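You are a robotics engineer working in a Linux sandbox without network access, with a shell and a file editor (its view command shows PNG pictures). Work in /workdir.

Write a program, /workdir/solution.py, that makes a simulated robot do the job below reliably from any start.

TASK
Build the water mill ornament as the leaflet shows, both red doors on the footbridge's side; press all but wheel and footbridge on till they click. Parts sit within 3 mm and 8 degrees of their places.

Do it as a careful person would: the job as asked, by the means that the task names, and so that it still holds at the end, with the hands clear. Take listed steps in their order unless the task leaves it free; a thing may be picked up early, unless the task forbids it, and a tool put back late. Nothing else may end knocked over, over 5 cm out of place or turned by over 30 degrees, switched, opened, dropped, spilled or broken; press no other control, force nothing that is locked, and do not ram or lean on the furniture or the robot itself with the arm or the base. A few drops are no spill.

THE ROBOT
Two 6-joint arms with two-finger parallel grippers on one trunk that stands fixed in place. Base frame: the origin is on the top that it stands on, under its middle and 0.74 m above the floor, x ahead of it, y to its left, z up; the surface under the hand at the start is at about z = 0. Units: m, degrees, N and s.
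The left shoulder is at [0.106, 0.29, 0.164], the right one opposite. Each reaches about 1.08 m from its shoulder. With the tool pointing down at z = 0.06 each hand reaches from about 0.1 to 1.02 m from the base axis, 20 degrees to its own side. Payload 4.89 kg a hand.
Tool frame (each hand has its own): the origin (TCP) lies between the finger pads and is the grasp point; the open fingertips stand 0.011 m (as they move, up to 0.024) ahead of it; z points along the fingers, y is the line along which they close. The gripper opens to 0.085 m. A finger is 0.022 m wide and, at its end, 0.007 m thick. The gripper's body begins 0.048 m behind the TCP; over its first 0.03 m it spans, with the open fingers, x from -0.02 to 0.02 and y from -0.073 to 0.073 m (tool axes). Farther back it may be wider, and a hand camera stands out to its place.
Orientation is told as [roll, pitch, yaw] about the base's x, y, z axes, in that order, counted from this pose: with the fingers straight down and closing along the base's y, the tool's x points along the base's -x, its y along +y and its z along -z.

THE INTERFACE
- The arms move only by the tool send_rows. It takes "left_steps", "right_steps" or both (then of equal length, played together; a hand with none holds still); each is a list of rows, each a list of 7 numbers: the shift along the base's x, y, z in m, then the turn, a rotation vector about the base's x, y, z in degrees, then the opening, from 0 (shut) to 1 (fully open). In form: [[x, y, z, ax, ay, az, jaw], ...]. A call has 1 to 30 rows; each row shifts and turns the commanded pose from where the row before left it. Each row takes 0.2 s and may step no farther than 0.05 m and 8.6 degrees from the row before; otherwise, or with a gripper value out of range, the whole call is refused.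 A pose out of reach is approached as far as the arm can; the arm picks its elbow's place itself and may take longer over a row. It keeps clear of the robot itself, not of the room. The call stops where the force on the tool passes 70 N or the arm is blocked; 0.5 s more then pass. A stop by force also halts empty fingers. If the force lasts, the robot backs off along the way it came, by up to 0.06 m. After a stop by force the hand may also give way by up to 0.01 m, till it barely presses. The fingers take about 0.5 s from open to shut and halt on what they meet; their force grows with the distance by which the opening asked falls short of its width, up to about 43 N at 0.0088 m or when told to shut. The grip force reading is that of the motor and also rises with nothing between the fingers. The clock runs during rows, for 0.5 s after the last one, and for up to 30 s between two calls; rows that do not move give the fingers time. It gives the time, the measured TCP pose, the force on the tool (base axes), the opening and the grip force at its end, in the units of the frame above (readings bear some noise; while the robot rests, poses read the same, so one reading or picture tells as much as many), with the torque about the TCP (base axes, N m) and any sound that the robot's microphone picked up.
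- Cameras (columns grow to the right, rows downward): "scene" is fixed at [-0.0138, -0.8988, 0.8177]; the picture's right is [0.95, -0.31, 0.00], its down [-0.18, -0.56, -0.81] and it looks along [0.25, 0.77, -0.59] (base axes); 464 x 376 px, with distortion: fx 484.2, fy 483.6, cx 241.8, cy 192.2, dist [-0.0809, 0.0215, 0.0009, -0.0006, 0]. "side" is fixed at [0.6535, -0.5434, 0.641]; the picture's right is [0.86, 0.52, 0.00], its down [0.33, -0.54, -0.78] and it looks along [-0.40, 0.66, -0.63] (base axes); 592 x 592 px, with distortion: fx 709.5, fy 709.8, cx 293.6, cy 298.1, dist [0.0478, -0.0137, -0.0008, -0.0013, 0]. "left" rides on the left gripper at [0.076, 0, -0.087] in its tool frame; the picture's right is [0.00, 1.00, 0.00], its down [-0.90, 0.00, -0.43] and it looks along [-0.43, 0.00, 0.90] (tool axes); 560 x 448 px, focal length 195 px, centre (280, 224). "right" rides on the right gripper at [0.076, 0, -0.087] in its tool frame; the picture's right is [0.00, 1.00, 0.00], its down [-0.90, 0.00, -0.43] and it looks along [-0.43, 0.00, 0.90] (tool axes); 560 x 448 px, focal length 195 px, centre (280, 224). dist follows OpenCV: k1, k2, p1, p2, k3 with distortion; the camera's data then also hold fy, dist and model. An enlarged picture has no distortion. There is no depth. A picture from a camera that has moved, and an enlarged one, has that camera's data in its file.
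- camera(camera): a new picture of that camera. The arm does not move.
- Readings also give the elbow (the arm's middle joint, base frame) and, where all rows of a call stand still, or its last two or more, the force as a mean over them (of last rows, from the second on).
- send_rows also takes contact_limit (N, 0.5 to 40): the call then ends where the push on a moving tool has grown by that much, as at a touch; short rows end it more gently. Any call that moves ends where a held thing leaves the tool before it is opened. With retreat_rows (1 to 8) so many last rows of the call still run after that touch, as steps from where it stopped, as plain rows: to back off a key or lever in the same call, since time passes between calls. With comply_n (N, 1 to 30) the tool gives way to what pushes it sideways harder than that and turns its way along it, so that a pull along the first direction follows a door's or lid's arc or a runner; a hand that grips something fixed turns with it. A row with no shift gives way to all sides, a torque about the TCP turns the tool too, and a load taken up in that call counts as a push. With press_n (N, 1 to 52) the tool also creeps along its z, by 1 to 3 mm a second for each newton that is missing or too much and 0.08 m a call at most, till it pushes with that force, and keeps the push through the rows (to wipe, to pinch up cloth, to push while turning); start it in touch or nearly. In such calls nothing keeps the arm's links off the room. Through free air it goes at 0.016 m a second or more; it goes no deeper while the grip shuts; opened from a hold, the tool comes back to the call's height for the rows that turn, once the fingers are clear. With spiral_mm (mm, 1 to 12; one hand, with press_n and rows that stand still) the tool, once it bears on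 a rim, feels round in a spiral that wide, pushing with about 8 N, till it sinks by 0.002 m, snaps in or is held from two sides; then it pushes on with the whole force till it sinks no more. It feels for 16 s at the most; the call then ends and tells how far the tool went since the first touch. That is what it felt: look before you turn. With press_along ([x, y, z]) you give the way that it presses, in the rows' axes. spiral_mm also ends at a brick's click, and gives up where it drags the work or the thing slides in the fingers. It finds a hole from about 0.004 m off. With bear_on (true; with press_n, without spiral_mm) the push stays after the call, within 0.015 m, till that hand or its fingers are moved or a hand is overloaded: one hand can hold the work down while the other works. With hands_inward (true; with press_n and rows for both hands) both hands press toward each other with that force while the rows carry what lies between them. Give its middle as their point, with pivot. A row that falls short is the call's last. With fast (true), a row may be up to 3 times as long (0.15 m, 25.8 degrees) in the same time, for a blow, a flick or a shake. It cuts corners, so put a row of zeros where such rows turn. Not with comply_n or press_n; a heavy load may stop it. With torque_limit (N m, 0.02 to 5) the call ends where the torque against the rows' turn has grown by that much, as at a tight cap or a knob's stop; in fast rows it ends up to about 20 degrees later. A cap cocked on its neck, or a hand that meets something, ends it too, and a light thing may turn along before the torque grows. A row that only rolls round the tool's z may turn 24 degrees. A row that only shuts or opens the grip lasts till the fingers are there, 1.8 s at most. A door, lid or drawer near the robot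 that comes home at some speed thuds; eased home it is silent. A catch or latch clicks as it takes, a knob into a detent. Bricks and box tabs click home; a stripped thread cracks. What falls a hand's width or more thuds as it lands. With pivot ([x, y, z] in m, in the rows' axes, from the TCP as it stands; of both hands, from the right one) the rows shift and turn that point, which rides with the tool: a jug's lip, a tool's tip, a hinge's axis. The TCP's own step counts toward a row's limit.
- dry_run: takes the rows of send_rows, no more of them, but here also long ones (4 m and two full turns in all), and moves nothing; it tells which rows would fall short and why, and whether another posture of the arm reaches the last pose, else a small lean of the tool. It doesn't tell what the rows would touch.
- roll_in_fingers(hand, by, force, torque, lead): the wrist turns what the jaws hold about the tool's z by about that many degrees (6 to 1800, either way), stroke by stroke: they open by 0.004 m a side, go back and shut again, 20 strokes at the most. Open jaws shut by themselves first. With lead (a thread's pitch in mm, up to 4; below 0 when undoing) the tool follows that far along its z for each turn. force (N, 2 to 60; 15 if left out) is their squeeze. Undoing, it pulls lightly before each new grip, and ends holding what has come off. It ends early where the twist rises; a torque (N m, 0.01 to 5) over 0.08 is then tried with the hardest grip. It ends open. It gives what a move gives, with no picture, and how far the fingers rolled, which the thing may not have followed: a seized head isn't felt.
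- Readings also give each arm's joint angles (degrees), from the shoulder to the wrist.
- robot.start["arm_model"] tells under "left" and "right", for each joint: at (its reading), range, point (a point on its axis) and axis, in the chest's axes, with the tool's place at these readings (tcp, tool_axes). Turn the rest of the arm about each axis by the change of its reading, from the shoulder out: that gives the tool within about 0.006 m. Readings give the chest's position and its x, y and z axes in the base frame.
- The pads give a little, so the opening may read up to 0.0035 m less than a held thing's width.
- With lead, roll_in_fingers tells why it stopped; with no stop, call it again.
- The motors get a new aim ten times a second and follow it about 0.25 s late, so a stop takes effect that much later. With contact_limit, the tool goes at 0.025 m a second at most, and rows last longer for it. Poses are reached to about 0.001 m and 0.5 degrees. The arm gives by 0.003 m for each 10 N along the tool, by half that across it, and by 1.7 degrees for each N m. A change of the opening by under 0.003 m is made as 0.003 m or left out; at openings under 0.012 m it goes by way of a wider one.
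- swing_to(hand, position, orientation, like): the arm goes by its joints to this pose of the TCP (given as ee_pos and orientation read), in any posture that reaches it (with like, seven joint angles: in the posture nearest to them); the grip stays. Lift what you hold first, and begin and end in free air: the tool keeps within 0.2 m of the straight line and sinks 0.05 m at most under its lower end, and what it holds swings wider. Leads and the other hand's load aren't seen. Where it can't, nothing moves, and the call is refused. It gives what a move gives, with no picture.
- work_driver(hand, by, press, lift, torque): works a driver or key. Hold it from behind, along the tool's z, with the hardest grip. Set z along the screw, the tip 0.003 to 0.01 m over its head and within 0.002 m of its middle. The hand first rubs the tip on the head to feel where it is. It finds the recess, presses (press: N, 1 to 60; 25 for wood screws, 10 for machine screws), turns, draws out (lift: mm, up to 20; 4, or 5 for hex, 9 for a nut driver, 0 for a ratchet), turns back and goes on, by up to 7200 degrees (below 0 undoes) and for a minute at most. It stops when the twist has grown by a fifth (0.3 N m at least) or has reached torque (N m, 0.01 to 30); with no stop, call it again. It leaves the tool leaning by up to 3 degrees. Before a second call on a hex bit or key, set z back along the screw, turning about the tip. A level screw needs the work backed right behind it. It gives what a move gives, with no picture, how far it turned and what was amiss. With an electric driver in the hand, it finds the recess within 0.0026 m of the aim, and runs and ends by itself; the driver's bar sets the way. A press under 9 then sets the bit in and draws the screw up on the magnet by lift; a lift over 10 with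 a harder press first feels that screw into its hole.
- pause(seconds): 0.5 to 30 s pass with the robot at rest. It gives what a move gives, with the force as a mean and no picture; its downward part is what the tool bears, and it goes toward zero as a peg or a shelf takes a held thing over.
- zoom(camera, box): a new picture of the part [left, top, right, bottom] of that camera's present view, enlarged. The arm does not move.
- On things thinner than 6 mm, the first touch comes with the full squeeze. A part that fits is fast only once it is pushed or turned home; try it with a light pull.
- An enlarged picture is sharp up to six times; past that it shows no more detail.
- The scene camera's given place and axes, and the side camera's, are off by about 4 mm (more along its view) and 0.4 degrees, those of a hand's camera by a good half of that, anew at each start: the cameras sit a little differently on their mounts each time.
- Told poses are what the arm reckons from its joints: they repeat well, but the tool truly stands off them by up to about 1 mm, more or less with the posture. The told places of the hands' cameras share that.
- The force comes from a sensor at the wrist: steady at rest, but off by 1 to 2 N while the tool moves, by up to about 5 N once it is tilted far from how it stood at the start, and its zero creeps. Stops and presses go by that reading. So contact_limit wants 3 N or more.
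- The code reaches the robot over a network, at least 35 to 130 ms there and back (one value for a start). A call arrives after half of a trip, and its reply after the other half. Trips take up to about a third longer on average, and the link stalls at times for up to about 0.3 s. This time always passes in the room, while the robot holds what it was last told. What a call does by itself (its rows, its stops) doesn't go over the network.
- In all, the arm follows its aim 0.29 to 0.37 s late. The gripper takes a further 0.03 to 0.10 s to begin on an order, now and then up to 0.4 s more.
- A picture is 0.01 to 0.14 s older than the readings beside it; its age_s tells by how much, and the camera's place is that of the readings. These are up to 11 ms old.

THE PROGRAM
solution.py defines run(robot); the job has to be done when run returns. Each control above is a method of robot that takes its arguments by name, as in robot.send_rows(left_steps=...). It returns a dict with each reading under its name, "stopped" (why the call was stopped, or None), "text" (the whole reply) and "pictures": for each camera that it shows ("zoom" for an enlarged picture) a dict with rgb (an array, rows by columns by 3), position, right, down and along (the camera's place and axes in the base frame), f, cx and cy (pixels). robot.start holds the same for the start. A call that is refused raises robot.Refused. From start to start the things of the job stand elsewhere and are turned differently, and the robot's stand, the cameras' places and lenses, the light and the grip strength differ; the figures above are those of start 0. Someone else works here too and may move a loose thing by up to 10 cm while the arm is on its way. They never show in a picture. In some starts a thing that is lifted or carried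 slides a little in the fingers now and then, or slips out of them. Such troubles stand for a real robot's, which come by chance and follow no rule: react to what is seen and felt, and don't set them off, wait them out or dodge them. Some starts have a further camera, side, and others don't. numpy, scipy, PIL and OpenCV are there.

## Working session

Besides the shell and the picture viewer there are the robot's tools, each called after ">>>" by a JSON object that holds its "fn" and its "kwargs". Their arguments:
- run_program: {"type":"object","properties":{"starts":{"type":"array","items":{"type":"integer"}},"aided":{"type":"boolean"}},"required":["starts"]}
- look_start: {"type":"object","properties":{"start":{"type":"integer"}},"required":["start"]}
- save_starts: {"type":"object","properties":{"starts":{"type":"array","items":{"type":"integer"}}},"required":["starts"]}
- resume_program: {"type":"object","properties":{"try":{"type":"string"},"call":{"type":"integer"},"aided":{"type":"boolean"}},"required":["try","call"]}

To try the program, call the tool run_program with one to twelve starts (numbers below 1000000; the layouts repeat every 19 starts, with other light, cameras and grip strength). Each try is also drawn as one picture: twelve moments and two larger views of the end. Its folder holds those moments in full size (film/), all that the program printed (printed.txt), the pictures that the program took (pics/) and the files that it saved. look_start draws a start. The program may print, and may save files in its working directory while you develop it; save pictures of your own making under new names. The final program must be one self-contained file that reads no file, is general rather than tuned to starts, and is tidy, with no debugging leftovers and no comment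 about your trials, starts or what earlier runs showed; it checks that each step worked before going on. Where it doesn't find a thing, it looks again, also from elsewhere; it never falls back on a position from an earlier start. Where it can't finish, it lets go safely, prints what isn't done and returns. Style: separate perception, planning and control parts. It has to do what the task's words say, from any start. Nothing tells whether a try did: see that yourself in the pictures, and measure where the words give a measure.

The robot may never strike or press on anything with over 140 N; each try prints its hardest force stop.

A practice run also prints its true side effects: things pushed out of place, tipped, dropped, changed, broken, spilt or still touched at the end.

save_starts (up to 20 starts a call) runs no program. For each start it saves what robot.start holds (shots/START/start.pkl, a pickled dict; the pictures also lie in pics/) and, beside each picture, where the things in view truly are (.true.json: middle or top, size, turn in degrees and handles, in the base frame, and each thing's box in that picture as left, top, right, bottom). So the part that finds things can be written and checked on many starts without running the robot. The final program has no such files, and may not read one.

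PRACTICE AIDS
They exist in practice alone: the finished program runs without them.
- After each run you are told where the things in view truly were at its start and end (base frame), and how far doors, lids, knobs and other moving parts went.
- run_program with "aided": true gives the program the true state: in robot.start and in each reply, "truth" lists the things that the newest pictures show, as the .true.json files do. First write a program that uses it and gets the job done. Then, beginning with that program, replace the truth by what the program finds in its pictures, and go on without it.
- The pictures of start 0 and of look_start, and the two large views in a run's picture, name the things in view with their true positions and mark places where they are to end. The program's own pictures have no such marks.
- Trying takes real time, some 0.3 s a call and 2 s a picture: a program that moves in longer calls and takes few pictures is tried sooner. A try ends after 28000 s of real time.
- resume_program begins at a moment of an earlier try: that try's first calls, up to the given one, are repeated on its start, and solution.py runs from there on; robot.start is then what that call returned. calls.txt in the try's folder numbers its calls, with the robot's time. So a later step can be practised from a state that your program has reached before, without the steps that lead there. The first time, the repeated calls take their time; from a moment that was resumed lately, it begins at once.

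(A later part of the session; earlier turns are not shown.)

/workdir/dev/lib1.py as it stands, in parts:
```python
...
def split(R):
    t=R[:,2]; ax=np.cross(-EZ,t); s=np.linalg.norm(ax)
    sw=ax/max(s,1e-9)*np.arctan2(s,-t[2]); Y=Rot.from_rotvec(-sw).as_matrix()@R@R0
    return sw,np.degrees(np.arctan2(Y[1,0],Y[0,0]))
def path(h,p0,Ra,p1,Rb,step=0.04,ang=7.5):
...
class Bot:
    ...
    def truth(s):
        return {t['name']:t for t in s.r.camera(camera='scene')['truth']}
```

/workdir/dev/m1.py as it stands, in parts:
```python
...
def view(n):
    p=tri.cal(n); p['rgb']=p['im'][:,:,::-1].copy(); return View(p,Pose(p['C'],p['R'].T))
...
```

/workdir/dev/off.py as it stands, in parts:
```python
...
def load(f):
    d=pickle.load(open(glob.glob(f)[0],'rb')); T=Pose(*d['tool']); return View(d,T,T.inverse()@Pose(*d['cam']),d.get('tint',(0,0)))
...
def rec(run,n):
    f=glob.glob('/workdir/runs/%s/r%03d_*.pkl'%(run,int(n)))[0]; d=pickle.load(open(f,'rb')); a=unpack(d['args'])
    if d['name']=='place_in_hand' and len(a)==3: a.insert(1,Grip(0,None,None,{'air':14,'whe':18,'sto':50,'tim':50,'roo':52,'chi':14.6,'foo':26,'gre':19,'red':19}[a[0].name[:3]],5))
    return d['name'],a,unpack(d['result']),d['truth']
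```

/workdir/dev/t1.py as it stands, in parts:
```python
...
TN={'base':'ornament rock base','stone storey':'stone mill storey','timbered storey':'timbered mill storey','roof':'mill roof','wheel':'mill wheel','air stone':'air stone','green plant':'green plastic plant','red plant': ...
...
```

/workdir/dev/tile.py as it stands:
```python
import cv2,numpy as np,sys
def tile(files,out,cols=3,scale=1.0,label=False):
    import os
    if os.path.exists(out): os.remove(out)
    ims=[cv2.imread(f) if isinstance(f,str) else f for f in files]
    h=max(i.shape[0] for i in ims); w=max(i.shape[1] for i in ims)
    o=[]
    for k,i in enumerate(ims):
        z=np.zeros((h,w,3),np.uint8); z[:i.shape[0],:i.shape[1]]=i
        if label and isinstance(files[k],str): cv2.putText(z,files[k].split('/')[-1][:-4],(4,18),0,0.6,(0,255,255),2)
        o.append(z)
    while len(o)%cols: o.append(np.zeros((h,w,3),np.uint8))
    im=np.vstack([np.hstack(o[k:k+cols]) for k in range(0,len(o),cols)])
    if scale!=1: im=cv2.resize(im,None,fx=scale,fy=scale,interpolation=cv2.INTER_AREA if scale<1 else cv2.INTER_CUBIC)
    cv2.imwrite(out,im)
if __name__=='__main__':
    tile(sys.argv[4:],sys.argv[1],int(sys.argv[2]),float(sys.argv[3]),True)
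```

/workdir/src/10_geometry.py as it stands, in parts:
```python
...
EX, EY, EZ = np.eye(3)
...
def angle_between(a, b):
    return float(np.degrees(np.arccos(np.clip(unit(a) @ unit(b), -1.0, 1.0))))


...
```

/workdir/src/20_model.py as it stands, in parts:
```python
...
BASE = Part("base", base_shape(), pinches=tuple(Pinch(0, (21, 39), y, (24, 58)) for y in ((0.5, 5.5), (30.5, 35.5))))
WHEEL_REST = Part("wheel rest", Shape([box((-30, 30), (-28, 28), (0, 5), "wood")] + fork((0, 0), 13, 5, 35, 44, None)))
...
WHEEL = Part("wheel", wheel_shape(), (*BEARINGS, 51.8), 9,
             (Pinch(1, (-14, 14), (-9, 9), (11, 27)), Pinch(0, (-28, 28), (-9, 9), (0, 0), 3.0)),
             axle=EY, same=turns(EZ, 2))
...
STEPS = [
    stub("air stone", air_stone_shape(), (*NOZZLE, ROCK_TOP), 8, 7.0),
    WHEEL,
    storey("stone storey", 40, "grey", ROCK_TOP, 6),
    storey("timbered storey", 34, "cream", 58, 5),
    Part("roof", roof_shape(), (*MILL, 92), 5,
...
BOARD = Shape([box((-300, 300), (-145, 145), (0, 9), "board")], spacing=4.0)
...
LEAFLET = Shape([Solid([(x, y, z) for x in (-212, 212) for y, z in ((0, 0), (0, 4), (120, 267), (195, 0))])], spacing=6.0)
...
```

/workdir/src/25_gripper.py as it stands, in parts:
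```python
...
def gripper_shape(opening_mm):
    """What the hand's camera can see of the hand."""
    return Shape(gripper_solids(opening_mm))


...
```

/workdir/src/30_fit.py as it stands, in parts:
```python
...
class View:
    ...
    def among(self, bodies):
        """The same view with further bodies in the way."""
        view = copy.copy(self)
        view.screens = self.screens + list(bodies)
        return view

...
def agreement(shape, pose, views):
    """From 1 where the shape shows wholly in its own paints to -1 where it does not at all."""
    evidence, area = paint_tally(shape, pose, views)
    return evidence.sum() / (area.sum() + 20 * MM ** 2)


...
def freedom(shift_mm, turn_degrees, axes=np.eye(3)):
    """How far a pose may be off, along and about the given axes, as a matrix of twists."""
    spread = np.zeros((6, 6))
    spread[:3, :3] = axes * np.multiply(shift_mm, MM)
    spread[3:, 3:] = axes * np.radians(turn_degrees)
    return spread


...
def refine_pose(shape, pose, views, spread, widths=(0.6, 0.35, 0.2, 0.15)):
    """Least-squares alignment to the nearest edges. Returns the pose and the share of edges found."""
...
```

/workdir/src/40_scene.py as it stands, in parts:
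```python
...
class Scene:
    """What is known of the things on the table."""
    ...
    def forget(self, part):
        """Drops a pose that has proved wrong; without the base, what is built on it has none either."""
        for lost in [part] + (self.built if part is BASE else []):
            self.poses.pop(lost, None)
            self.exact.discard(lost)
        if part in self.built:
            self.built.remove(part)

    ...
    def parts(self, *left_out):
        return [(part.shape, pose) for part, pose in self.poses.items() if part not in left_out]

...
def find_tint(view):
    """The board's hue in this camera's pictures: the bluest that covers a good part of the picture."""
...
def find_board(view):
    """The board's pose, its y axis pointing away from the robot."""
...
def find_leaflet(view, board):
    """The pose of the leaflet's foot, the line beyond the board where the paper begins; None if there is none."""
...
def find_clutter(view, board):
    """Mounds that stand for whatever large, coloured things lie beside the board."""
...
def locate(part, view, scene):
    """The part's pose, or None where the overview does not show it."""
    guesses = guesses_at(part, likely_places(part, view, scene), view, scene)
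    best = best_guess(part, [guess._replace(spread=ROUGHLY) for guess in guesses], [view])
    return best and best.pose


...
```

```bash
cd /workdir/dev; cat off.py; echo ------; cat anyhow.py; echo ------; cat dv.py; echo -----; cat g7.py; echo -----; cat drops.py; echo ----; cat t1.py; echo; cat sub.py
```

```text
import sys,glob,json,os
src=''.join(open(f).read()+'\n\n' for f in sorted(glob.glob('/workdir/src/[0-8]*.py')))
exec(compile(src,'src','exec'))
np.set_printoptions(suppress=True,linewidth=170,precision=4)
from tile import tile
def draw(view,items,scale=1,color=(255,0,255)):
    im=cv2.resize(view.rgb[:,:,::-1].copy(),None,fx=scale,fy=scale,interpolation=cv2.INTER_CUBIC)
    for shape,pose in items:
        p=Probes(shape,pose,view,0.001)
        if not len(p.index): continue
        o,m=p.nearest(np.zeros(len(p.index)),0.0002)
        for u,mm in zip(p.at,m): cv2.circle(im,tuple(int(round(x*16)) for x in (u+.5)*scale-.5),12,(0,255,0) if mm>.3 else color,-1,cv2.LINE_AA,4)
    return im
import pickle
def load(f):
    d=pickle.load(open(glob.glob(f)[0],'rb')); T=Pose(*d['tool']); return View(d,T,T.inverse()@Pose(*d['cam']),d.get('tint',(0,0)))
def ps(P): return '[%s] rpy %s'%(' '.join('%.2f'%x for x in P.p*1000),' '.join('%.2f'%x for x in Rotation.from_matrix(P.R).as_euler('xyz',degrees=True)))
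def PP(p,rpy): return Pose(np.array(p)*MM,Rotation.from_euler('xyz',rpy,degrees=True).as_matrix())
def unroll(v,P,r,L,name):
    # picture resampled on the plane through the axis that faces the camera, and on the near mantle line
    e=P.inverse()(v.camera.p); u=unit(e*[1,1,0]); w=np.cross(EZ,u)
    z=np.arange(-3,L+3,0.04); s=np.arange(-r-2,r+2,0.04)
    Z,S=np.meshgrid(z,s); H=np.sqrt(np.maximum(r*r-S*S,0))
    pts=P((Z[...,None]*EZ+S[...,None]*w+H[...,None]*u)*MM)
    im=sample(v.rgb,v.pixels(pts))[:,:,::-1].copy(); im=np.clip(im*1.5,0,255).astype(np.uint8)
    for k in range(-2,int(L)+3):
        x=int((k+3)/0.04); cv2.line(im,(x,0),(x,14 if k%5 else 30),(0,255,255),1)
        cv2.line(im,(x,im.shape[0]//2-4),(x,im.shape[0]//2+4),(0,255,255),1)
    for k in (-r,r): y=int((k+r+2)/0.04); cv2.line(im,(0,y),(60,y),(0,255,255),1); cv2.line(im,(im.shape[1]-60,y),(im.shape[1],y),(0,255,255),1)
    return im
PARTS={p.name:p for p in [BASE,WHEEL_REST]+STEPS}
def unpack(x):
    k,d=x
    if k=='View':
        pic=dict(d,rgb=cv2.imdecode(d['jpg'],1)[:,:,::-1].copy())
        return View(pic,unpack(d['tool']),unpack(d['mount']),d['tint'],[(PARTS[n].shape if n in PARTS else gripper_shape(85 if n is None else n),unpack(P)) for n,P in d['screens']])
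    if k=='Pose': return Pose(*d)
    if k=='Grip': return Grip(d[0],unpack(d[1]),unpack(d[2]),d[3],d[4])
    if k=='Part': return PARTS[d]
    if k=='Scene':
        sc=Scene(); sc.board=unpack(d['board']); sc.leaflet=unpack(d['leaflet']); sc.clutter=[(Shape([Solid(c/MM)],spacing=6.0),Pose()) for c in d['clutter']]
        sc.poses=Whereabouts({PARTS[n]:unpack(P) for n,P in d['poses'].items()}); sc.built=[PARTS[n] for n in d['built']]; sc.clicked={PARTS[n] for n in d['clicked']}; return sc
    if k=='list': return [unpack(y) for y in d]
    return d
def rec(run,n):
    f=glob.glob('/workdir/runs/%s/r%03d_*.pkl'%(run,int(n)))[0]; d=pickle.load(open(f,'rb')); a=unpack(d['args'])
    if d['name']=='place_in_hand' and len(a)==3: a.insert(1,Grip(0,None,None,{'air':14,'whe':18,'sto':50,'tim':50,'roo':52,'chi':14.6,'foo':26,'gre':19,'red':19}[a[0].name[:3]],5))
    return d['name'],a,unpack(d['result']),d['truth']
------
from g7 import *
def samples(only=''):
    for f in sorted(glob.glob('/workdir/runs/0*/r*_dropped.pkl'))+['/workdir/runs/018_start1/r034_']:
        run=f.split('/')[-2]; n=os.path.basename(f)[1:4]; k,a,r,t=rec(run,n)
        if len(a[1])>1 and only in a[0].name+run: yield run,n,a,t
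def report(part,P,views,t):
    P,sh=fit_pose(part.shape,P,views,freedom(1.2,2.5))
    return (sh,'sh%.2f ag%.2f %s/%.0f'%(sh,agreement(part.shape,P,views),terr(part,P,t),angle_between(P.R[:,2],EZ)),P)
def distinct(part,poses,count):
    out=[]
    for P in poses:
        if not any(angle_between(P.R[2],a@s@sp@Q.R[2])<12 for Q in out for a in part.alike[:4 if len(part.alike)==4 else 1] for s in part.same for sp in part.spins) : out.append(P)
    return out[:count]
if __name__=='__main__':
    ims=[]
    for run,n,(part,views,sc),t in samples(*sys.argv[2:]):
        views=views[:int(sys.argv[1])]; known=sc.poses[part]; mid=known(part.shape.middle)
        tt=[x for x in t if x['name']==TN.get(part.name,part.name)]
        if np.linalg.norm(mid-tt[0]['centre'])>0.02: mid=np.array(tt[0]['centre'])+(0.004,0.004,0)
        mid[2]=sc.floor(part,mid)+min(part.shape.high-part.shape.low)/2
        t1=time.time(); gs=search_anyhow(part.shape,mid+0.004*EZ,views); t2=time.time()
        rs=[report(part,P,views,t) for P in distinct(part,gs,3)]
        print(run[-2:],n,part.name[:6],'|',' | '.join(r[1] for r in rs),'%.1f %.1f'%(t2-t1,time.time()-t2),flush=True)
        ims.append(draw(views[0],[(part.shape,max(rs,key=first)[2])]))
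    tile(ims,'/workdir/view/a.png',4,0.6)
------
from g7 import *
if __name__=='__main__':
  ims=[]
  for f in sorted(glob.glob('/workdir/runs/0*/r*_dropview.pkl')):
    run=f.split('/')[-2]; n=os.path.basename(f)[1:4]; k,(part,v,sc),r,t=rec(run,n); t0=time.time()
    others=[p for p in sc.poses if p is not part and p is not BASE and p is not WHEEL_REST]
    revise(sc,v,others+[part]); P=sc.poses.get(part); w=v.among(sc.parts(part))
    tt=[x for x in t if x['name']==TN.get(part.name,part.name)][0]
    pl=likely_places(part,w,sc)
    print(run[-2:],n,part.name[:6],tt['centre'],'margin %.2f'%sc.board_margin(np.array(tt['centre'])),'places',[int(1000*np.linalg.norm((p-tt['centre'])[:2])) for p in pl],terr(part,P,t),P and 'sh%.2f ag%.2f'%(refine_pose(part.shape,P,[w],freedom(.3,.3))[1],agreement(part.shape,P,[w])),'%.1fs'%(time.time()-t0),flush=True)
    ims.append(draw(v,sc.parts()))
  pickle.dump(ims,open('/tmp/ims.pkl','wb'))
-----
from off import *
import time
np.set_printoptions(precision=1)
TN={'base':'ornament rock base','stone storey':'stone mill storey','timbered storey':'timbered mill storey','roof':'mill roof','wheel':'mill wheel','air stone':'air stone','green plant':'green plastic plant','red plant':'red plastic plant','wheel rest':'wooden wheel rest'}
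def terr(part,P,t):
    t=[x for x in t or [] if x['name']==TN.get(part.name,part.name)]
    return '' if not t or P is None else '%s t%s'%((P(part.shape.middle)-t[0]['centre'])*1000,t[0]['tilt'])
def dd(A,B): return 'None' if A is None or B is None else '%s %s'%((B.p-A.p)*1000,Rotation.from_matrix(B.R@A.R.T).as_rotvec(degrees=True))
if __name__=='__main__':
  kind=sys.argv[1]; only=sys.argv[2]
  for run in sys.argv[3:]:
    for f in sorted(glob.glob('/workdir/runs/%s/r*_%s.pkl'%(run,kind))):
        run_=f.split('/')[-2]; n=os.path.basename(f)[1:4]; name,a,r,t=rec(run_,n); t0=time.time()
        if kind=='mount_from_base':
            m,P,flat=mount_from_base(*a); print(run_,n,dd(a[2],m),'old',dd(a[2],r[0]),ps(P)); continue
        part=a[0]
        if only!='all' and only not in part.name: continue
        if kind=='identify':
            P,sure=identify(*a); print(run_,n,part.name,len(a[1]),sure,terr(part,P,t),'| old',r[1],terr(part,r[0],t),'up %.2f'%(P.R[2,2] if P else 0),'%.1fs'%(time.time()-t0))
        if kind=='pinpoint':
            P=pinpoint(*a); print(run_,n,part.name,terr(part,P,t),'| old',terr(part,r,t))
        if kind=='place_in_hand':
            H=place_in_hand(*a); T=a[3].tool
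            e=terr(part,T@H,t); big=e and np.abs(np.array(e[1:e.index(']')].split(),float)).max()>1.4
            if H is not a[2] or big: print(run_,n,part.name,dd(T@a[2],T@H),e,'| taken',terr(part,T@a[2],t))
-----
import random
def _true(part):
    t=[x for x in _RIG[0].readings.get('truth',[]) if x['name']==_TN.get(part.name,part.name)]
    return np.array(t[0]['centre']) if t else None
def _dump(name,*a):
    _N[0]+=1; pickle.dump(dict(name=name,args=_pack(a),result=_pack(None),truth=_RIG[0].readings.get('truth')),open('r%03d_%s.pkl'%(_N[0],name),'wb'))
def _collect(robot):
    b=Builder(robot); sc,pl,mv,ey,hd=b.scene,b.planner,b.mover,b.eyes,b.hands
    ey.first_look(); ey.survey(); rng=random.Random(int(sc.board.p[1]*1e5))
    parts=list(STEPS); rng.shuffle(parts); t0=time.time()
    for part in parts:
        if time.time()-t0>1000: break
        try:
            ey.inspect(part); start=sc.poses[part]
            m=pl.afresh(pl.best_move,part,grips_between(part,start,start,False),[start],sc.bodies(part),{})
            if not m or m.hand!=pl.hand: continue
            hd.grasp(part,m.grip)
            mv.arm.move(mv.arm.pose.shifted(0.02*EZ),step=0.005)
            B=sc.poses[BASE]; kind=rng.random()
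            for _ in range(50):
                if kind<0.5: at=B(np.r_[np.multiply(rng.choice(ROCK_OUTLINE),rng.uniform(.85,1.1)),0]*MM)
                elif kind<0.75: at=B(np.r_[rng.uniform(-100,100),rng.uniform(-50,50),0]*MM)
                else: o=rng.choice(sc.loose_parts()); at=sc.poses[o](o.shape.middle)+[rng.uniform(-.025,.025),rng.uniform(-.025,.025),0]
                T=Pose((at[0],at[1],0.135),tool_turn(rng.uniform(-90,90),rng.choice([0,0,20,-20])))
                if sc.board_margin(at)>0.02 and pl.is_free(T): break
            mv.travel(T); mv.load=None; mv.arm.set_opening(85)
            view=ey.overview(); c=_true(part)
            if c is None: _log('lost',part.name); continue
            _dump('dropview',part,view,sc)
            known=Pose(c+[rng.gauss(0,.004),rng.gauss(0,.004),0]-part.shape.middle); sc.place(part,known); views=[]; h=rng.uniform(0,360)
            for bearing in (40,220,130,310):
                tool=pl.viewpoint(mv.arm.mount,mv.arm.pose,part,h+bearing)
                if tool: mv.travel(tool); views.append(ey.look_at(part,known,0.03))
            _dump('dropped',part,views,sc); _log('DROPPED',part.name,_truth(part,None),_truth(part,known))
            revise(sc,view,[p for p in parts[parts.index(part)+1:]])
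        except Setback as s: print(s); mv.load=None
def run(robot):
    t=threading.Timer(2400,_watchdog); t.daemon=True; t.start()
    try: _collect(robot)
    finally: t.cancel()
----
from off import *
import time
TN={'base':'ornament rock base','stone storey':'stone mill storey','timbered storey':'timbered mill storey','roof':'mill roof','wheel':'mill wheel','air stone':'air stone','green plant':'green plastic plant','red plant':'red plastic plant','wheel rest':'wooden wheel rest'}
def survey(d,verbose=True):
    w=load(d+'/v001*.pkl'); w.tint=np.float32(find_tint(w)); b0=find_board(w)
    v=load(d+'/v002*.pkl'); v.tint=w.tint; v.screens=[(gripper_shape(85),v.tool)]; t=pickle.load(open(d+'/truth.pkl','rb'))
    sc=Scene(); sc.board=find_board(v); sc.leaflet=find_leaflet(v,sc.board); w.screens=[(gripper_shape(85),w.tool)]; sc.clutter=find_clutter(w,b0)
    tb=t['blue project board']; tl=t['water mill leaflet']
    out=[d[-2:],'board %.0f/%.0f'%(np.linalg.norm(b0.p[:2]-tb['centre'][:2])*1e3,np.linalg.norm(sc.board.p[:2]-tb['centre'][:2])*1e3),'leaf %s %.0f'%(np.round((sc.leaflet([0,.0965,0])-tl['centre'])[:2]*1e3),heading(sc.leaflet.R[:,0])-tl['yaw'])]
    t0=time.time()
    for p in [BASE,WHEEL_REST]+STEPS:
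        P=locate(p,v,sc); tt=t[TN.get(p.name,p.name)]
        if P is None: out.append(p.name[:5]+' NONE'); continue
        sc.poses[p]=P; e=np.linalg.norm(P(p.shape.middle)-tt['centre'])*1e3
        out.append('%s %.0f/%.0f/%.2f'%(p.name[:3],e,angle_between(P.R[:,2],EZ)-tt['tilt'],refine_pose(p.shape,P,[v],freedom(.3,.3))[1]+.5*agreement(p.shape,P,[v])-.3))
    if verbose: print(' '.join(out),len(sc.clutter),'%.1fs'%(time.time()-t0))
    return sc,v
if __name__=='__main__':
    ims=[]; scs={}
    for d in sorted(glob.glob('/workdir/runs/01[23]_start*')):
        sc,v=survey(d)
        scs[d[-2:]]=({p.name:(P.p,P.R) for p,P in sc.poses.items()},(sc.board.p,sc.board.R),(sc.leaflet.p,sc.leaflet.R),[s.corners for s,_ in sc.clutter])
        v.screens=[]; ims.append(draw(v,sc.bodies()[1:]))
    pickle.dump(scs,open('/workdir/dev/scenes.pkl','wb'))
    for k in range(0,len(ims),4): tile(ims[k:k+4],'/workdir/view/s%d.png'%(k//4),2,0.75)

import glob
def sub(f,a,b):
    f=glob.glob('/workdir/src/%s*'%f)[0] if not f.startswith('/') else f
    s=open(f).read(); assert s.count(a)==1,(f,s.count(a),a); open(f,'w').write(s.replace(a,b))
def between(f,a,z,b):
    f=glob.glob('/workdir/src/%s*'%f)[0] if not f.startswith('/') else f
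    s=open(f).read(); assert s.count(a)==1,(f,s.count(a),a); i=s.index(a); j=s.index(z,i) if z else len(s); open(f,'w').write(s[:i]+b+s[j:])
```

```bash
cd /workdir/dev; export OMP_NUM_THREADS=1; python3 dv.py; python3 - <<'P'
import pickle
from tile import tile
ims=pickle.load(open('/tmp/ims.pkl','rb'))
print(len(ims),ims[0].shape)
P
```

```text
38 006 green  [0.352, -0.085, 0.015] margin 0.12 places [8] [-0.1 -1.5  0. ] t98 sh0.43 ag0.89 0.9s
38 011 wheel [0.337, 0.235, 0.029] margin 0.10 places [7, 385, 311] [-0.2 -2.9  0.1] t68 sh0.21 ag0.49 1.1s
38 020 timber [0.453, -0.202, 0.029] margin 0.06 places [15, 346, 367] [-207.7  280.7   17.4] t180 sh0.10 ag0.42 2.5s
38 025 roof [0.338, -0.068, 0.024] margin 0.11 places [8, 209] [ 0.9 -0.6 -0.8] t135 sh0.59 ag0.85 1.5s
38 030 footbr [0.343, 0.141, 0.037] margin 0.12 places [5, 321, 287] [  3.3   5.4 -16.5] t0 sh0.42 ag0.82 1.7s
40 006 timber [0.154, -0.107, 0.025] margin -0.06 places [285, 220, 132] [124.  248.6  20.9] t90 sh0.05 ag0.49 1.1s
40 011 roof [0.343, -0.119, 0.037] margin 0.13 places [9, 109] [ 1.5 -1.7 -4.7] t17 sh0.48 ag0.84 2.3s
40 016 stone  [0.519, -0.039, 0.028] margin -0.02 places [581, 184, 242]  None 1.8s
40 021 footbr [0.31, -0.04, 0.037] margin 0.10 places [284, 118, 91]  None 1.2s
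40 026 wheel [-0.021, 0.302, 0.028] margin -0.23 places [538, 519]  None 1.2s
46 008 wheel [0.481, 0.471, 0.02] margin -0.13 places [672, 681, 405]  None 1.0s
46 014 roof [0.131, -0.086, 0.035] margin 0.01 places [6, 238] [ 1.3  0.6 -2. ] t90 sh0.40 ag0.83 1.1s
46 018 footbr [0.233, 0.182, 0.033] margin 0.10 places [8, 354, 320] [  0.8  11.6 -14.7] t29 sh0.16 ag0.37 1.5s
46 025 timber [0.249, -0.151, 0.032] margin 0.10 places [4, 524, 306] [ 1.3  0.6 -1.6] t6 sh0.39 ag0.78 1.6s
52 007 roof [0.065, -0.072, 0.014] margin -0.05 places [15, 15, 346] [ 2.9 -2.7  1.1] t139 sh0.24 ag0.83 0.9s
52 010 footbr [0.225, -0.041, 0.042] margin 0.11 places [177, 207, 380]  None 0.9s
52 015 timber [0.358, -0.012, 0.029] margin 0.04 places [192, 205, 102] [-156.4 -122.1   17.4] t180 sh0.06 ag0.66 0.9s
52 020 wheel [0.079, -0.175, 0.02] margin -0.04 places [134, 106]  None 1.2s
18 (896, 1120, 3)
```

```bash
cd /workdir/dev; export OMP_NUM_THREADS=1; python3 - <<'P'
import pickle
from tile import tile
ims=pickle.load(open('/tmp/ims.pkl','rb'))
tile([ims[i] for i in (2,5,7,8)],'/workdir/view/a.png',2,0.8)
tile([ims[i] for i in (9,10,16,17)],'/workdir/view/b.png',2,0.8)
P
```

```text
(no output)
```

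View /workdir/view/a.png

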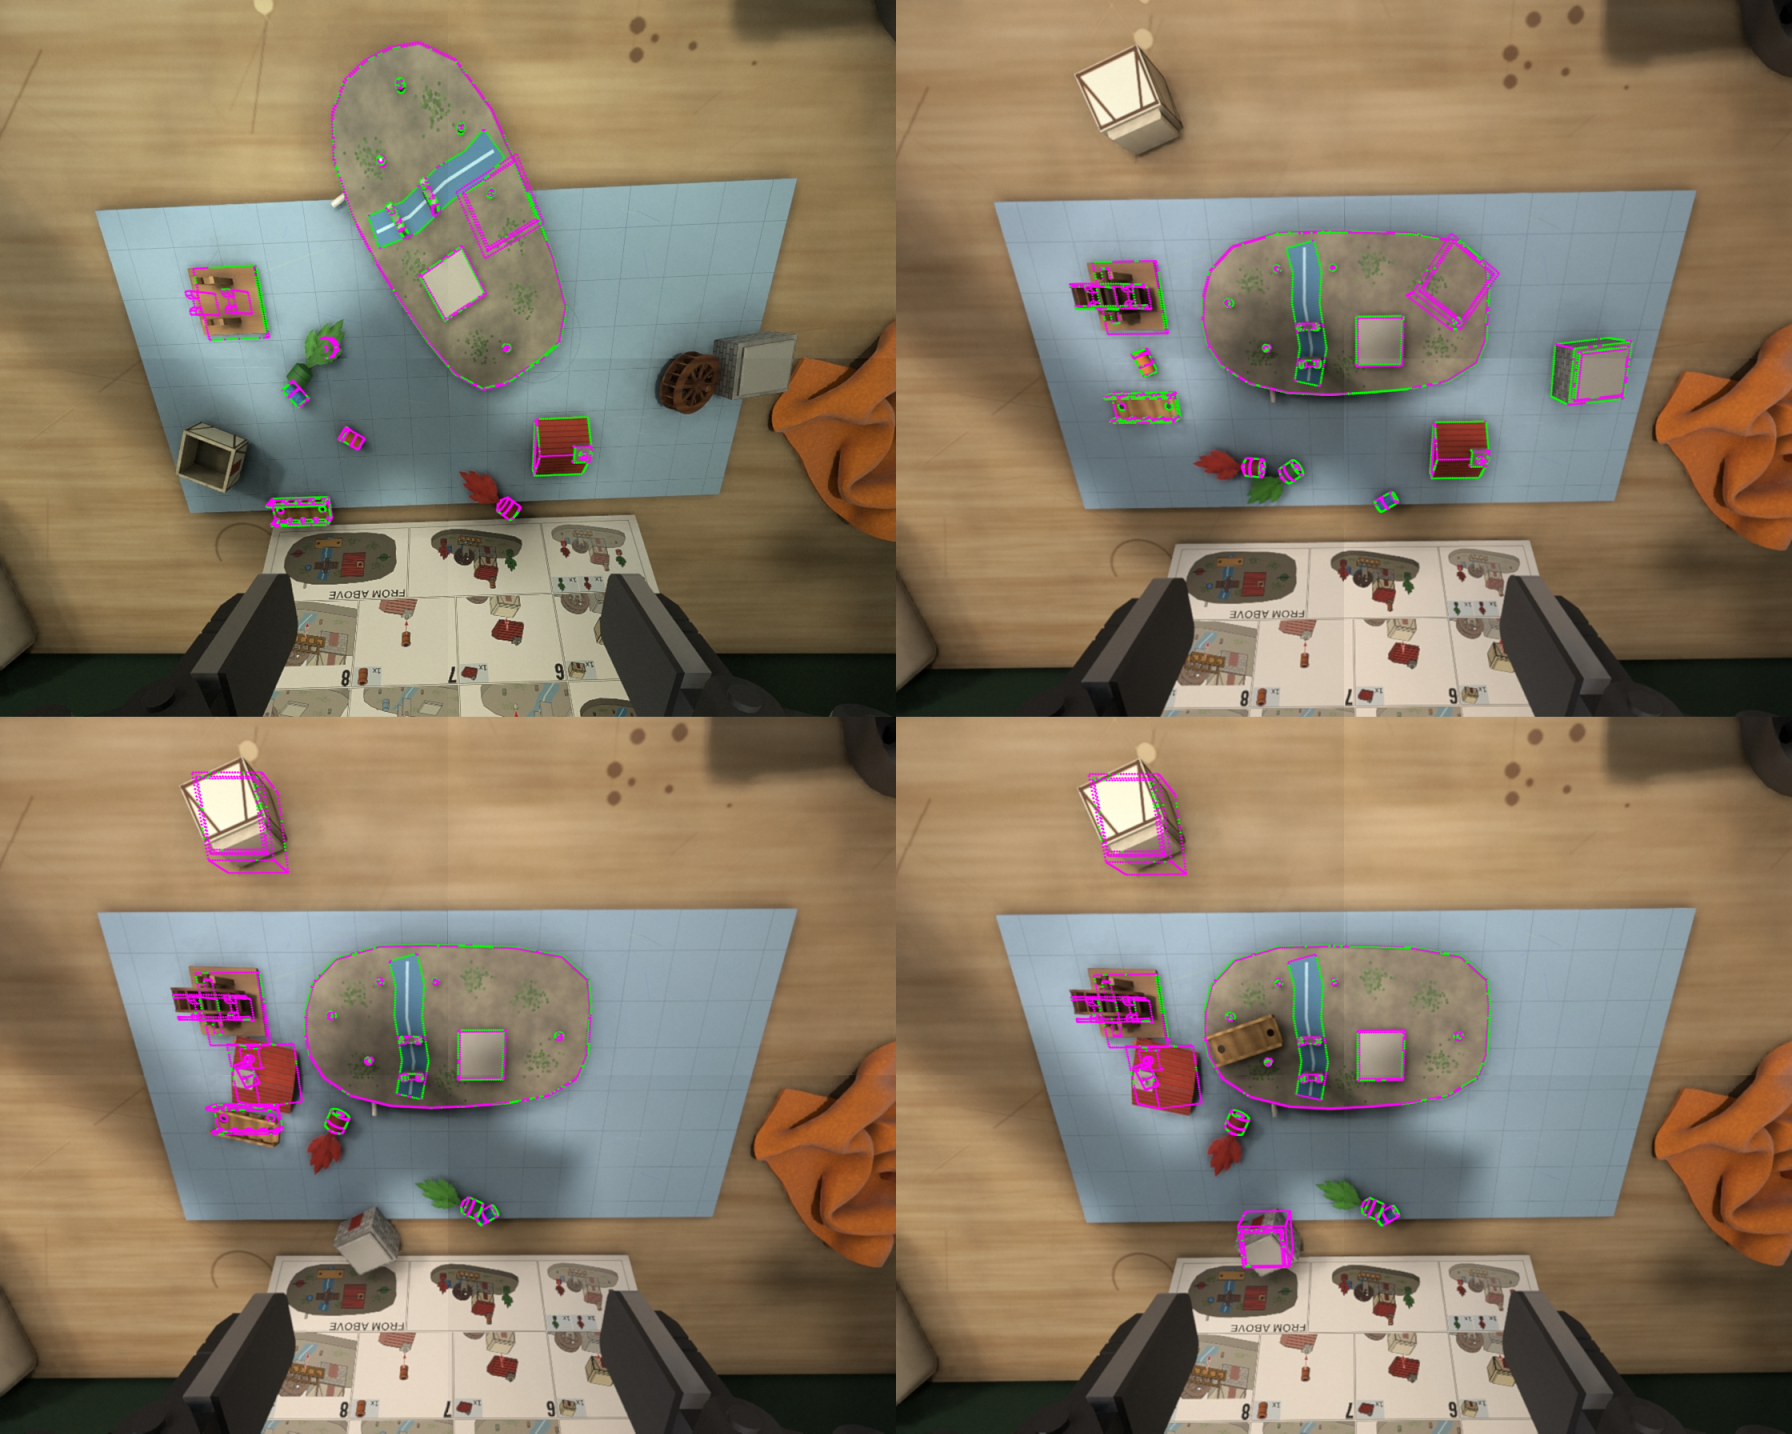

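View /workdir/view/b.png

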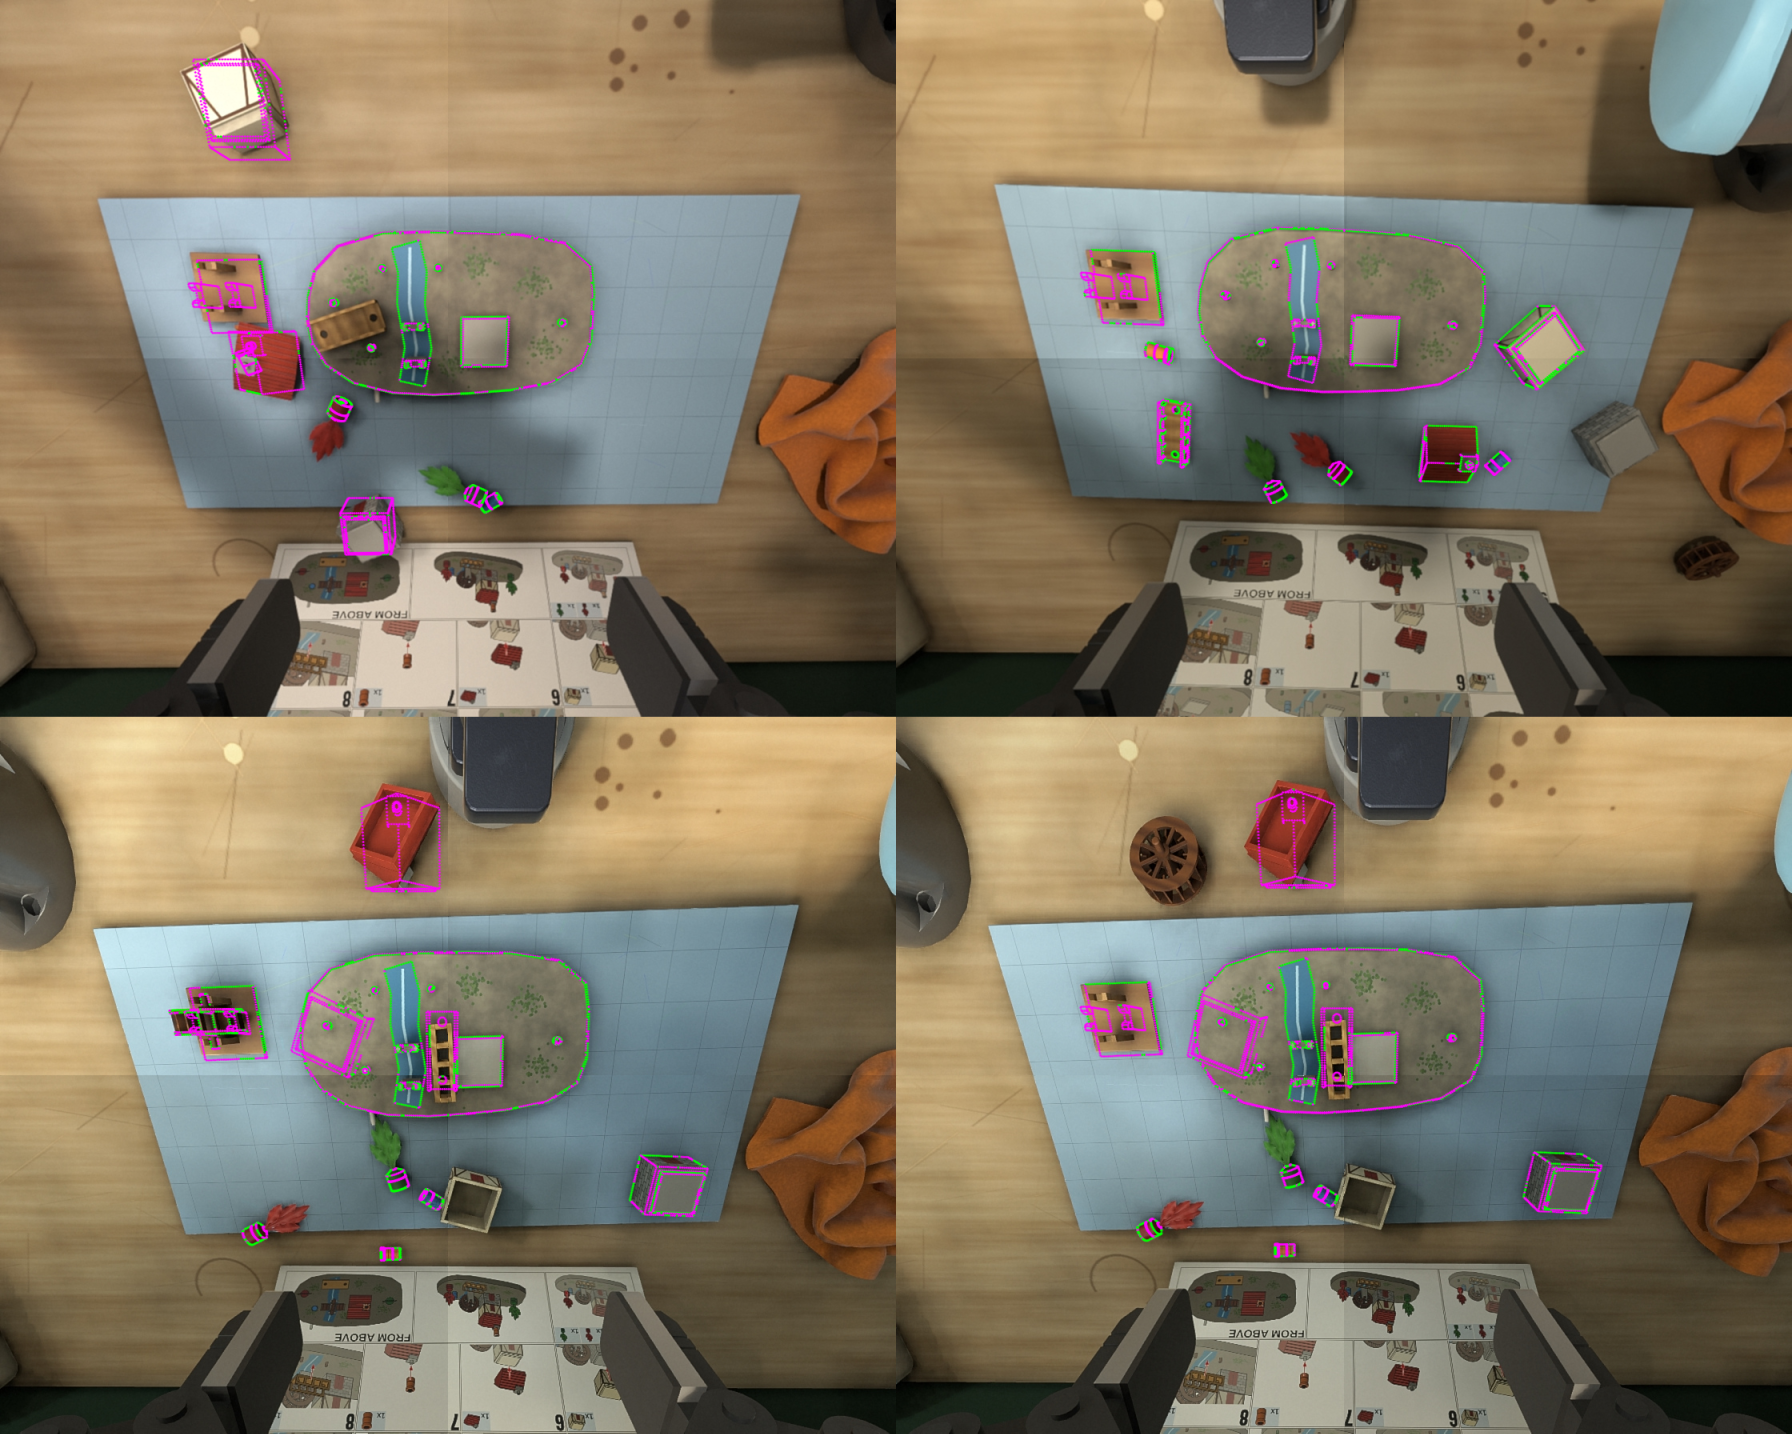

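```bash
cd /workdir/dev; export OMP_NUM_THREADS=1; cat > bz.py <<'P'
from g7 import *
def unexplained_edges(view, scene):
    known = np.zeros(view.rgb.shape[:2], np.uint8)
    pixels = lambda points: np.int32(np.clip(view.pixels(points), -9000, 9000))
    for shape, pose in view.screens + scene.clutter + [(LEAFLET, scene.leaflet), (BOARD, scene.board)]:
        if shape in (BOARD, BASE.shape):
            for a, b, *_ in [e for s in shape.solids for e in s.edges] + shape.lines:
                if min(a[2],b[2])>=0.0: cv2.line(known, *map(tuple, pixels(pose([a, b])).tolist()), 1)
        else:
            for solid in shape.solids:
                cv2.fillConvexPoly(known, cv2.convexHull(pixels(pose(solid.corners))), 1)
    slope = np.sqrt(sum((s ** 2).sum(2) for s in view.slopes))
    return np.clip(slope / 6 - 1, 0, 1) * (cv2.dilate(known, np.ones((11, 11))) == 0)
if __name__=='__main__':
  ims=[]
  for f in sorted(glob.glob('/workdir/runs/0*/r*_dropview.pkl')):
    run=f.split('/')[-2]; n=os.path.basename(f)[1:4]; k,(part,v,sc),r,t=rec(run,n); t0=time.time()
    sc.forget(part); w=v.among(sc.parts(part))
    e=unexplained_edges(w,sc)
    im=v.rgb[:,:,::-1].copy()//2; im[...,1]=np.maximum(im[...,1],np.uint8(255*e)); ims.append(im)
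  tile([ims[i] for i in (2,5,7,8,10,13)],'/workdir/view/a.png',3,0.55)
P
python3 bz.py
```

```text
(no output)
```

View /workdir/view/a.png

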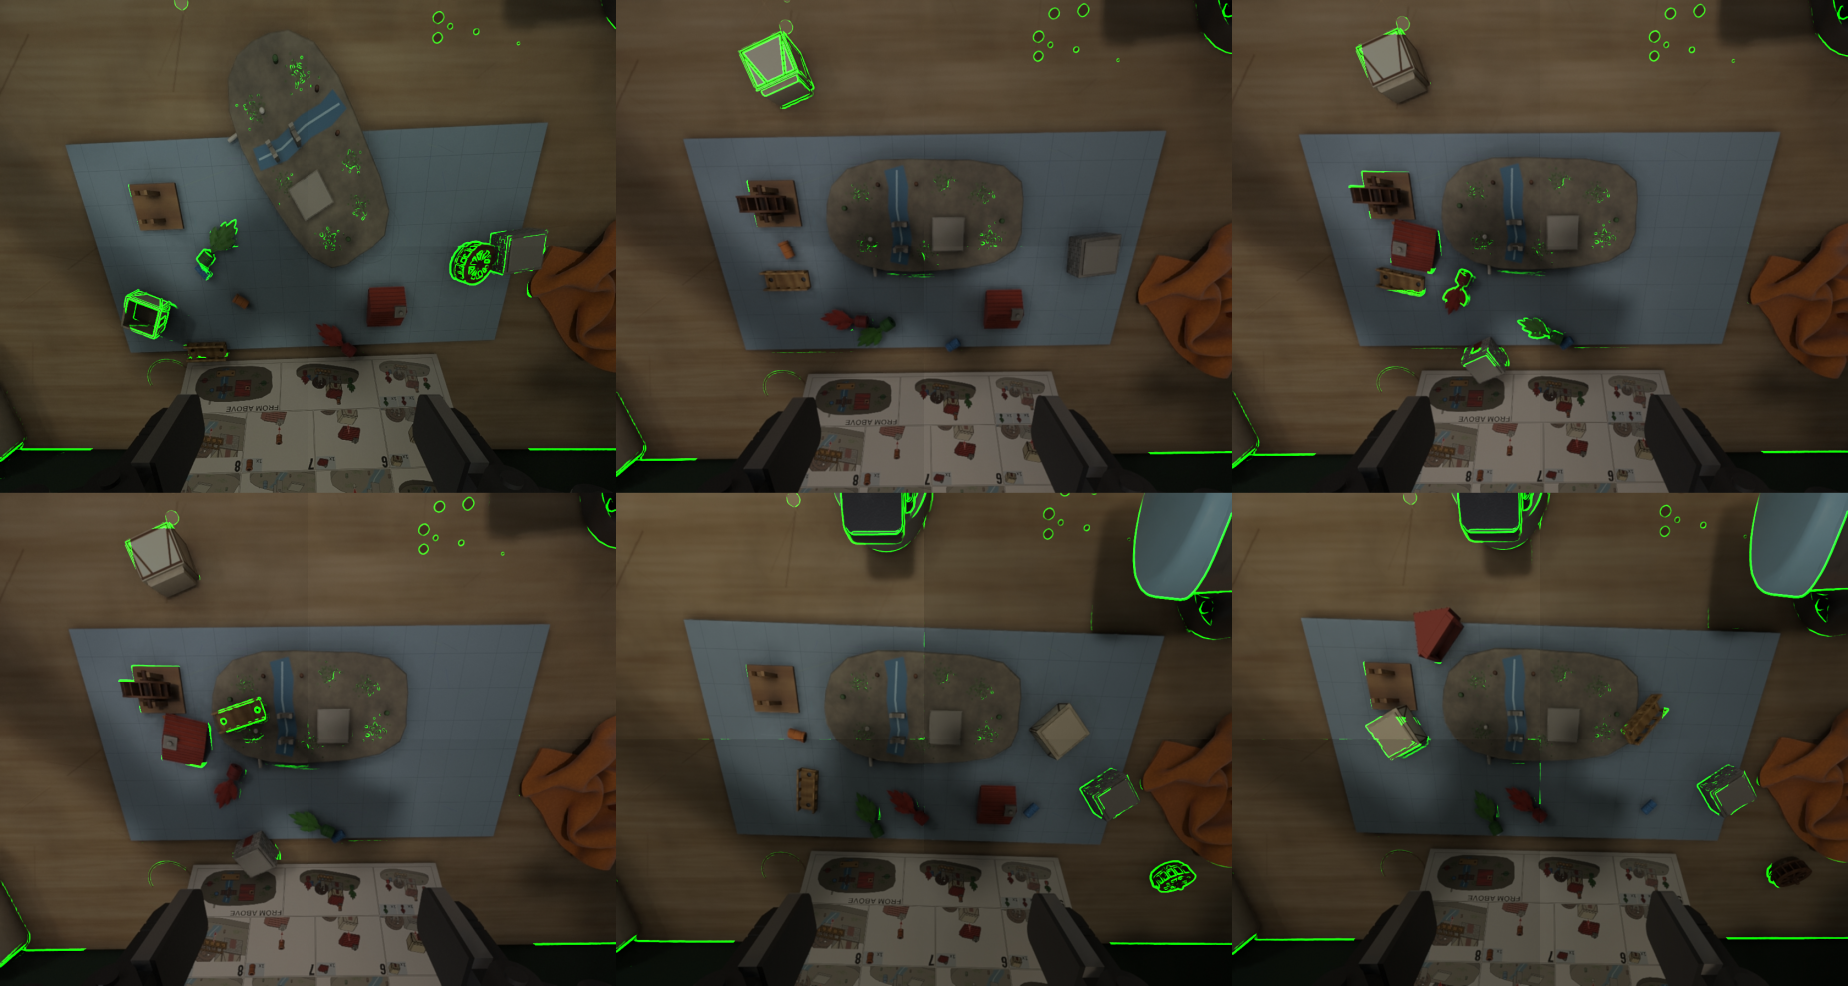

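```bash
cd /workdir/dev; export OMP_NUM_THREADS=1; cat > t3.py <<'P'
from t1 import *
def survey(d):
    w=load(d+'/v001*.pkl'); w.tint=np.float32(find_tint(w)); b0=find_board(w)
    v=load(d+'/v002*.pkl'); v.tint=w.tint; v.screens=[(gripper_shape(85),v.tool)]; t=pickle.load(open(d+'/truth.pkl','rb'))
    sc=Scene(); sc.board=find_board(v); sc.leaflet=find_leaflet(v,sc.board); w.screens=[(gripper_shape(85),w.tool)]; sc.clutter=find_clutter(w,b0)
    out=[d[-2:]]; t0=time.time()
    for p in [BASE,WHEEL_REST]+STEPS:
        u=v.among(sc.parts()); P=locate(p,u,sc); tt=t[TN.get(p.name,p.name)]
        if P is None: out.append(p.name[:5]+' NONE'); continue
        sc.poses[p]=P; e=np.linalg.norm(P(p.shape.middle)-tt['centre'])*1e3
        out.append('%s %.0f/%.0f/%.2f/%.1f'%(p.name[:3],e,abs(angle_between(P.R[:,2],EZ)-tt['tilt']) if p is not WHEEL else 0,refine_pose(p.shape,P,[u],freedom(.3,.3))[1],agreement(p.shape,P,[u])))
    print(' '.join(out).replace('/0.','/.'),'%.0fs'%(time.time()-t0),flush=True)
if __name__=='__main__':
    ds=sorted(glob.glob('/workdir/runs/01[23]_start*'))
    for d in ds[int(sys.argv[1])::2]: survey(d)
P
python3 t3.py 0 > a.out & python3 t3.py 1 > b.out; wait; cat a.out b.out
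```

```text
25 bas 4/1/.36/.7 whe 3/2/.32/.2 air 1/4/.33/.8 whe 3/0/.43/.7 sto 2/5/.32/.8 tim 2/2/.40/.8 roo 1/1/.36/.8 chi 1/2/.32/.7 foo 1/1/.36/.7 gre 1/0/.42/.9 red 1/1/.30/.9 10s
20 bas 4/0/.45/.7 whe 2/3/.30/.2 air 2/1/.33/.7 whe 2/0/.56/.8 sto 1/0/.41/.8 tim 1/2/.49/.8 roo 1/0/.42/.8 chi 1/10/.28/.8 foo 2/2/.43/.6 gre 1/0/.52/.9 red 1/0/.41/.9 6s
23 bas 6/1/.35/.8 whe 3/2/.30/.3 air 3/2/.30/.6 whe 4/0/.43/.8 sto 3/1/.39/.8 tim 3/1/.42/.7 roo 4/1/.42/.8 chi 3/2/.23/.7 foo 3/1/.32/.8 gre 2/2/.39/.9 red 4/1/.36/.9 6s
26 bas 6/1/.41/.7 whe 3/3/.32/.3 air 3/0/.31/.7 whe 4/0/.55/.8 sto 3/1/.47/.7 tim 3/2/.40/.8 roo 2/0/.44/.8 chi 3/4/.33/.6 foo 2/1/.39/.3 gre 1/3/.24/.9 red 2/3/.27/.8 5s
28 bas 4/2/.38/.8 whe 4/3/.32/.3 air 3/4/.20/.8 whe 4/0/.41/.7 sto 1/0/.41/.8 tim 2/1/.46/.7 roo 3/1/.35/.8 chi 2/1/.28/.6 foo 2/1/.40/.6 gre 3/9/.31/.6 red 2/1/.39/.9 5s
31 bas 5/0/.36/.6 whe 2/2/.31/.3 air 2/4/.23/.8 whe 2/0/.48/.8 sto 7/4/.35/.6 tim 1/1/.39/.7 roo 1/0/.38/.8 chi 1/5/.36/.5 foo 1/1/.25/.6 gre 1/0/.29/.9 red 2/0/.39/.7 6s
34 bas 7/1/.40/.7 whe 2/3/.33/.3 air 3/4/.28/.7 whe 4/0/.43/.8 sto 2/1/.23/.7 tim 3/2/.40/.8 roo 3/1/.43/.8 chi 4/5/.29/.7 foo 3/2/.35/.6 gre 5/5/.20/.9 red 3/2/.29/.9 5s
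19 bas 7/1/.38/.8 whe 3/2/.37/.2 air 3/5/.29/.7 whe 1/0/.42/.6 sto 3/1/.42/.8 tim 2/2/.41/.7 roo 2/0/.43/.8 chi 2/4/.30/.7 foo 2/2/.37/.6 gre 2/2/.37/.9 red 2/0/.23/.7 10s
22 bas 3/1/.35/.7 whe 4/3/.34/.4 air 2/1/.19/.8 whe 3/0/.50/.8 sto 1/1/.46/.8 tim 1/1/.42/.8 roo 2/2/.37/.8 chi 1/4/.41/.5 foo 3/1/.44/.5 gre 4/4/.37/.7 red 2/2/.25/.8 6s
24 bas 7/1/.32/.7 whe 3/2/.32/.3 air 1/5/.22/.7 whe 4/0/.40/.8 sto 3/0/.32/.7 tim 3/0/.40/.8 roo 2/1/.34/.8 chi 0/5/.24/.7 foo 3/1/.36/.6 gre 2/3/.22/.9 red 3/0/.30/.9 6s
27 bas 6/1/.42/.7 whe 2/2/.34/.3 air 3/1/.32/.6 whe 2/0/.52/.8 sto 3/0/.46/.8 tim 6/2/.42/.8 roo 3/1/.43/.8 chi 1/2/.45/.6 foo 1/3/.39/.5 gre 1/1/.42/.9 red 2/2/.37/.9 6s
29 bas 4/1/.38/.7 whe 4/3/.33/.3 air 3/5/.21/.6 whe 4/0/.44/.7 sto 5/1/.44/.8 tim 5/2/.48/.7 roo 4/0/.52/.8 chi 3/5/.38/.5 foo 3/3/.56/.6 gre 2/2/.50/.6 red 3/2/.30/.8 6s
33 bas 5/1/.41/.7 whe 4/2/.34/.2 air 3/7/.21/.8 whe 2/0/.45/.5 sto 2/1/.38/.8 tim 3/1/.43/.9 roo 3/0/.41/.8 chi 3/1/.22/.9 foo 4/1/.51/.6 gre 3/3/.34/.9 red 4/1/.36/.9 6s
```

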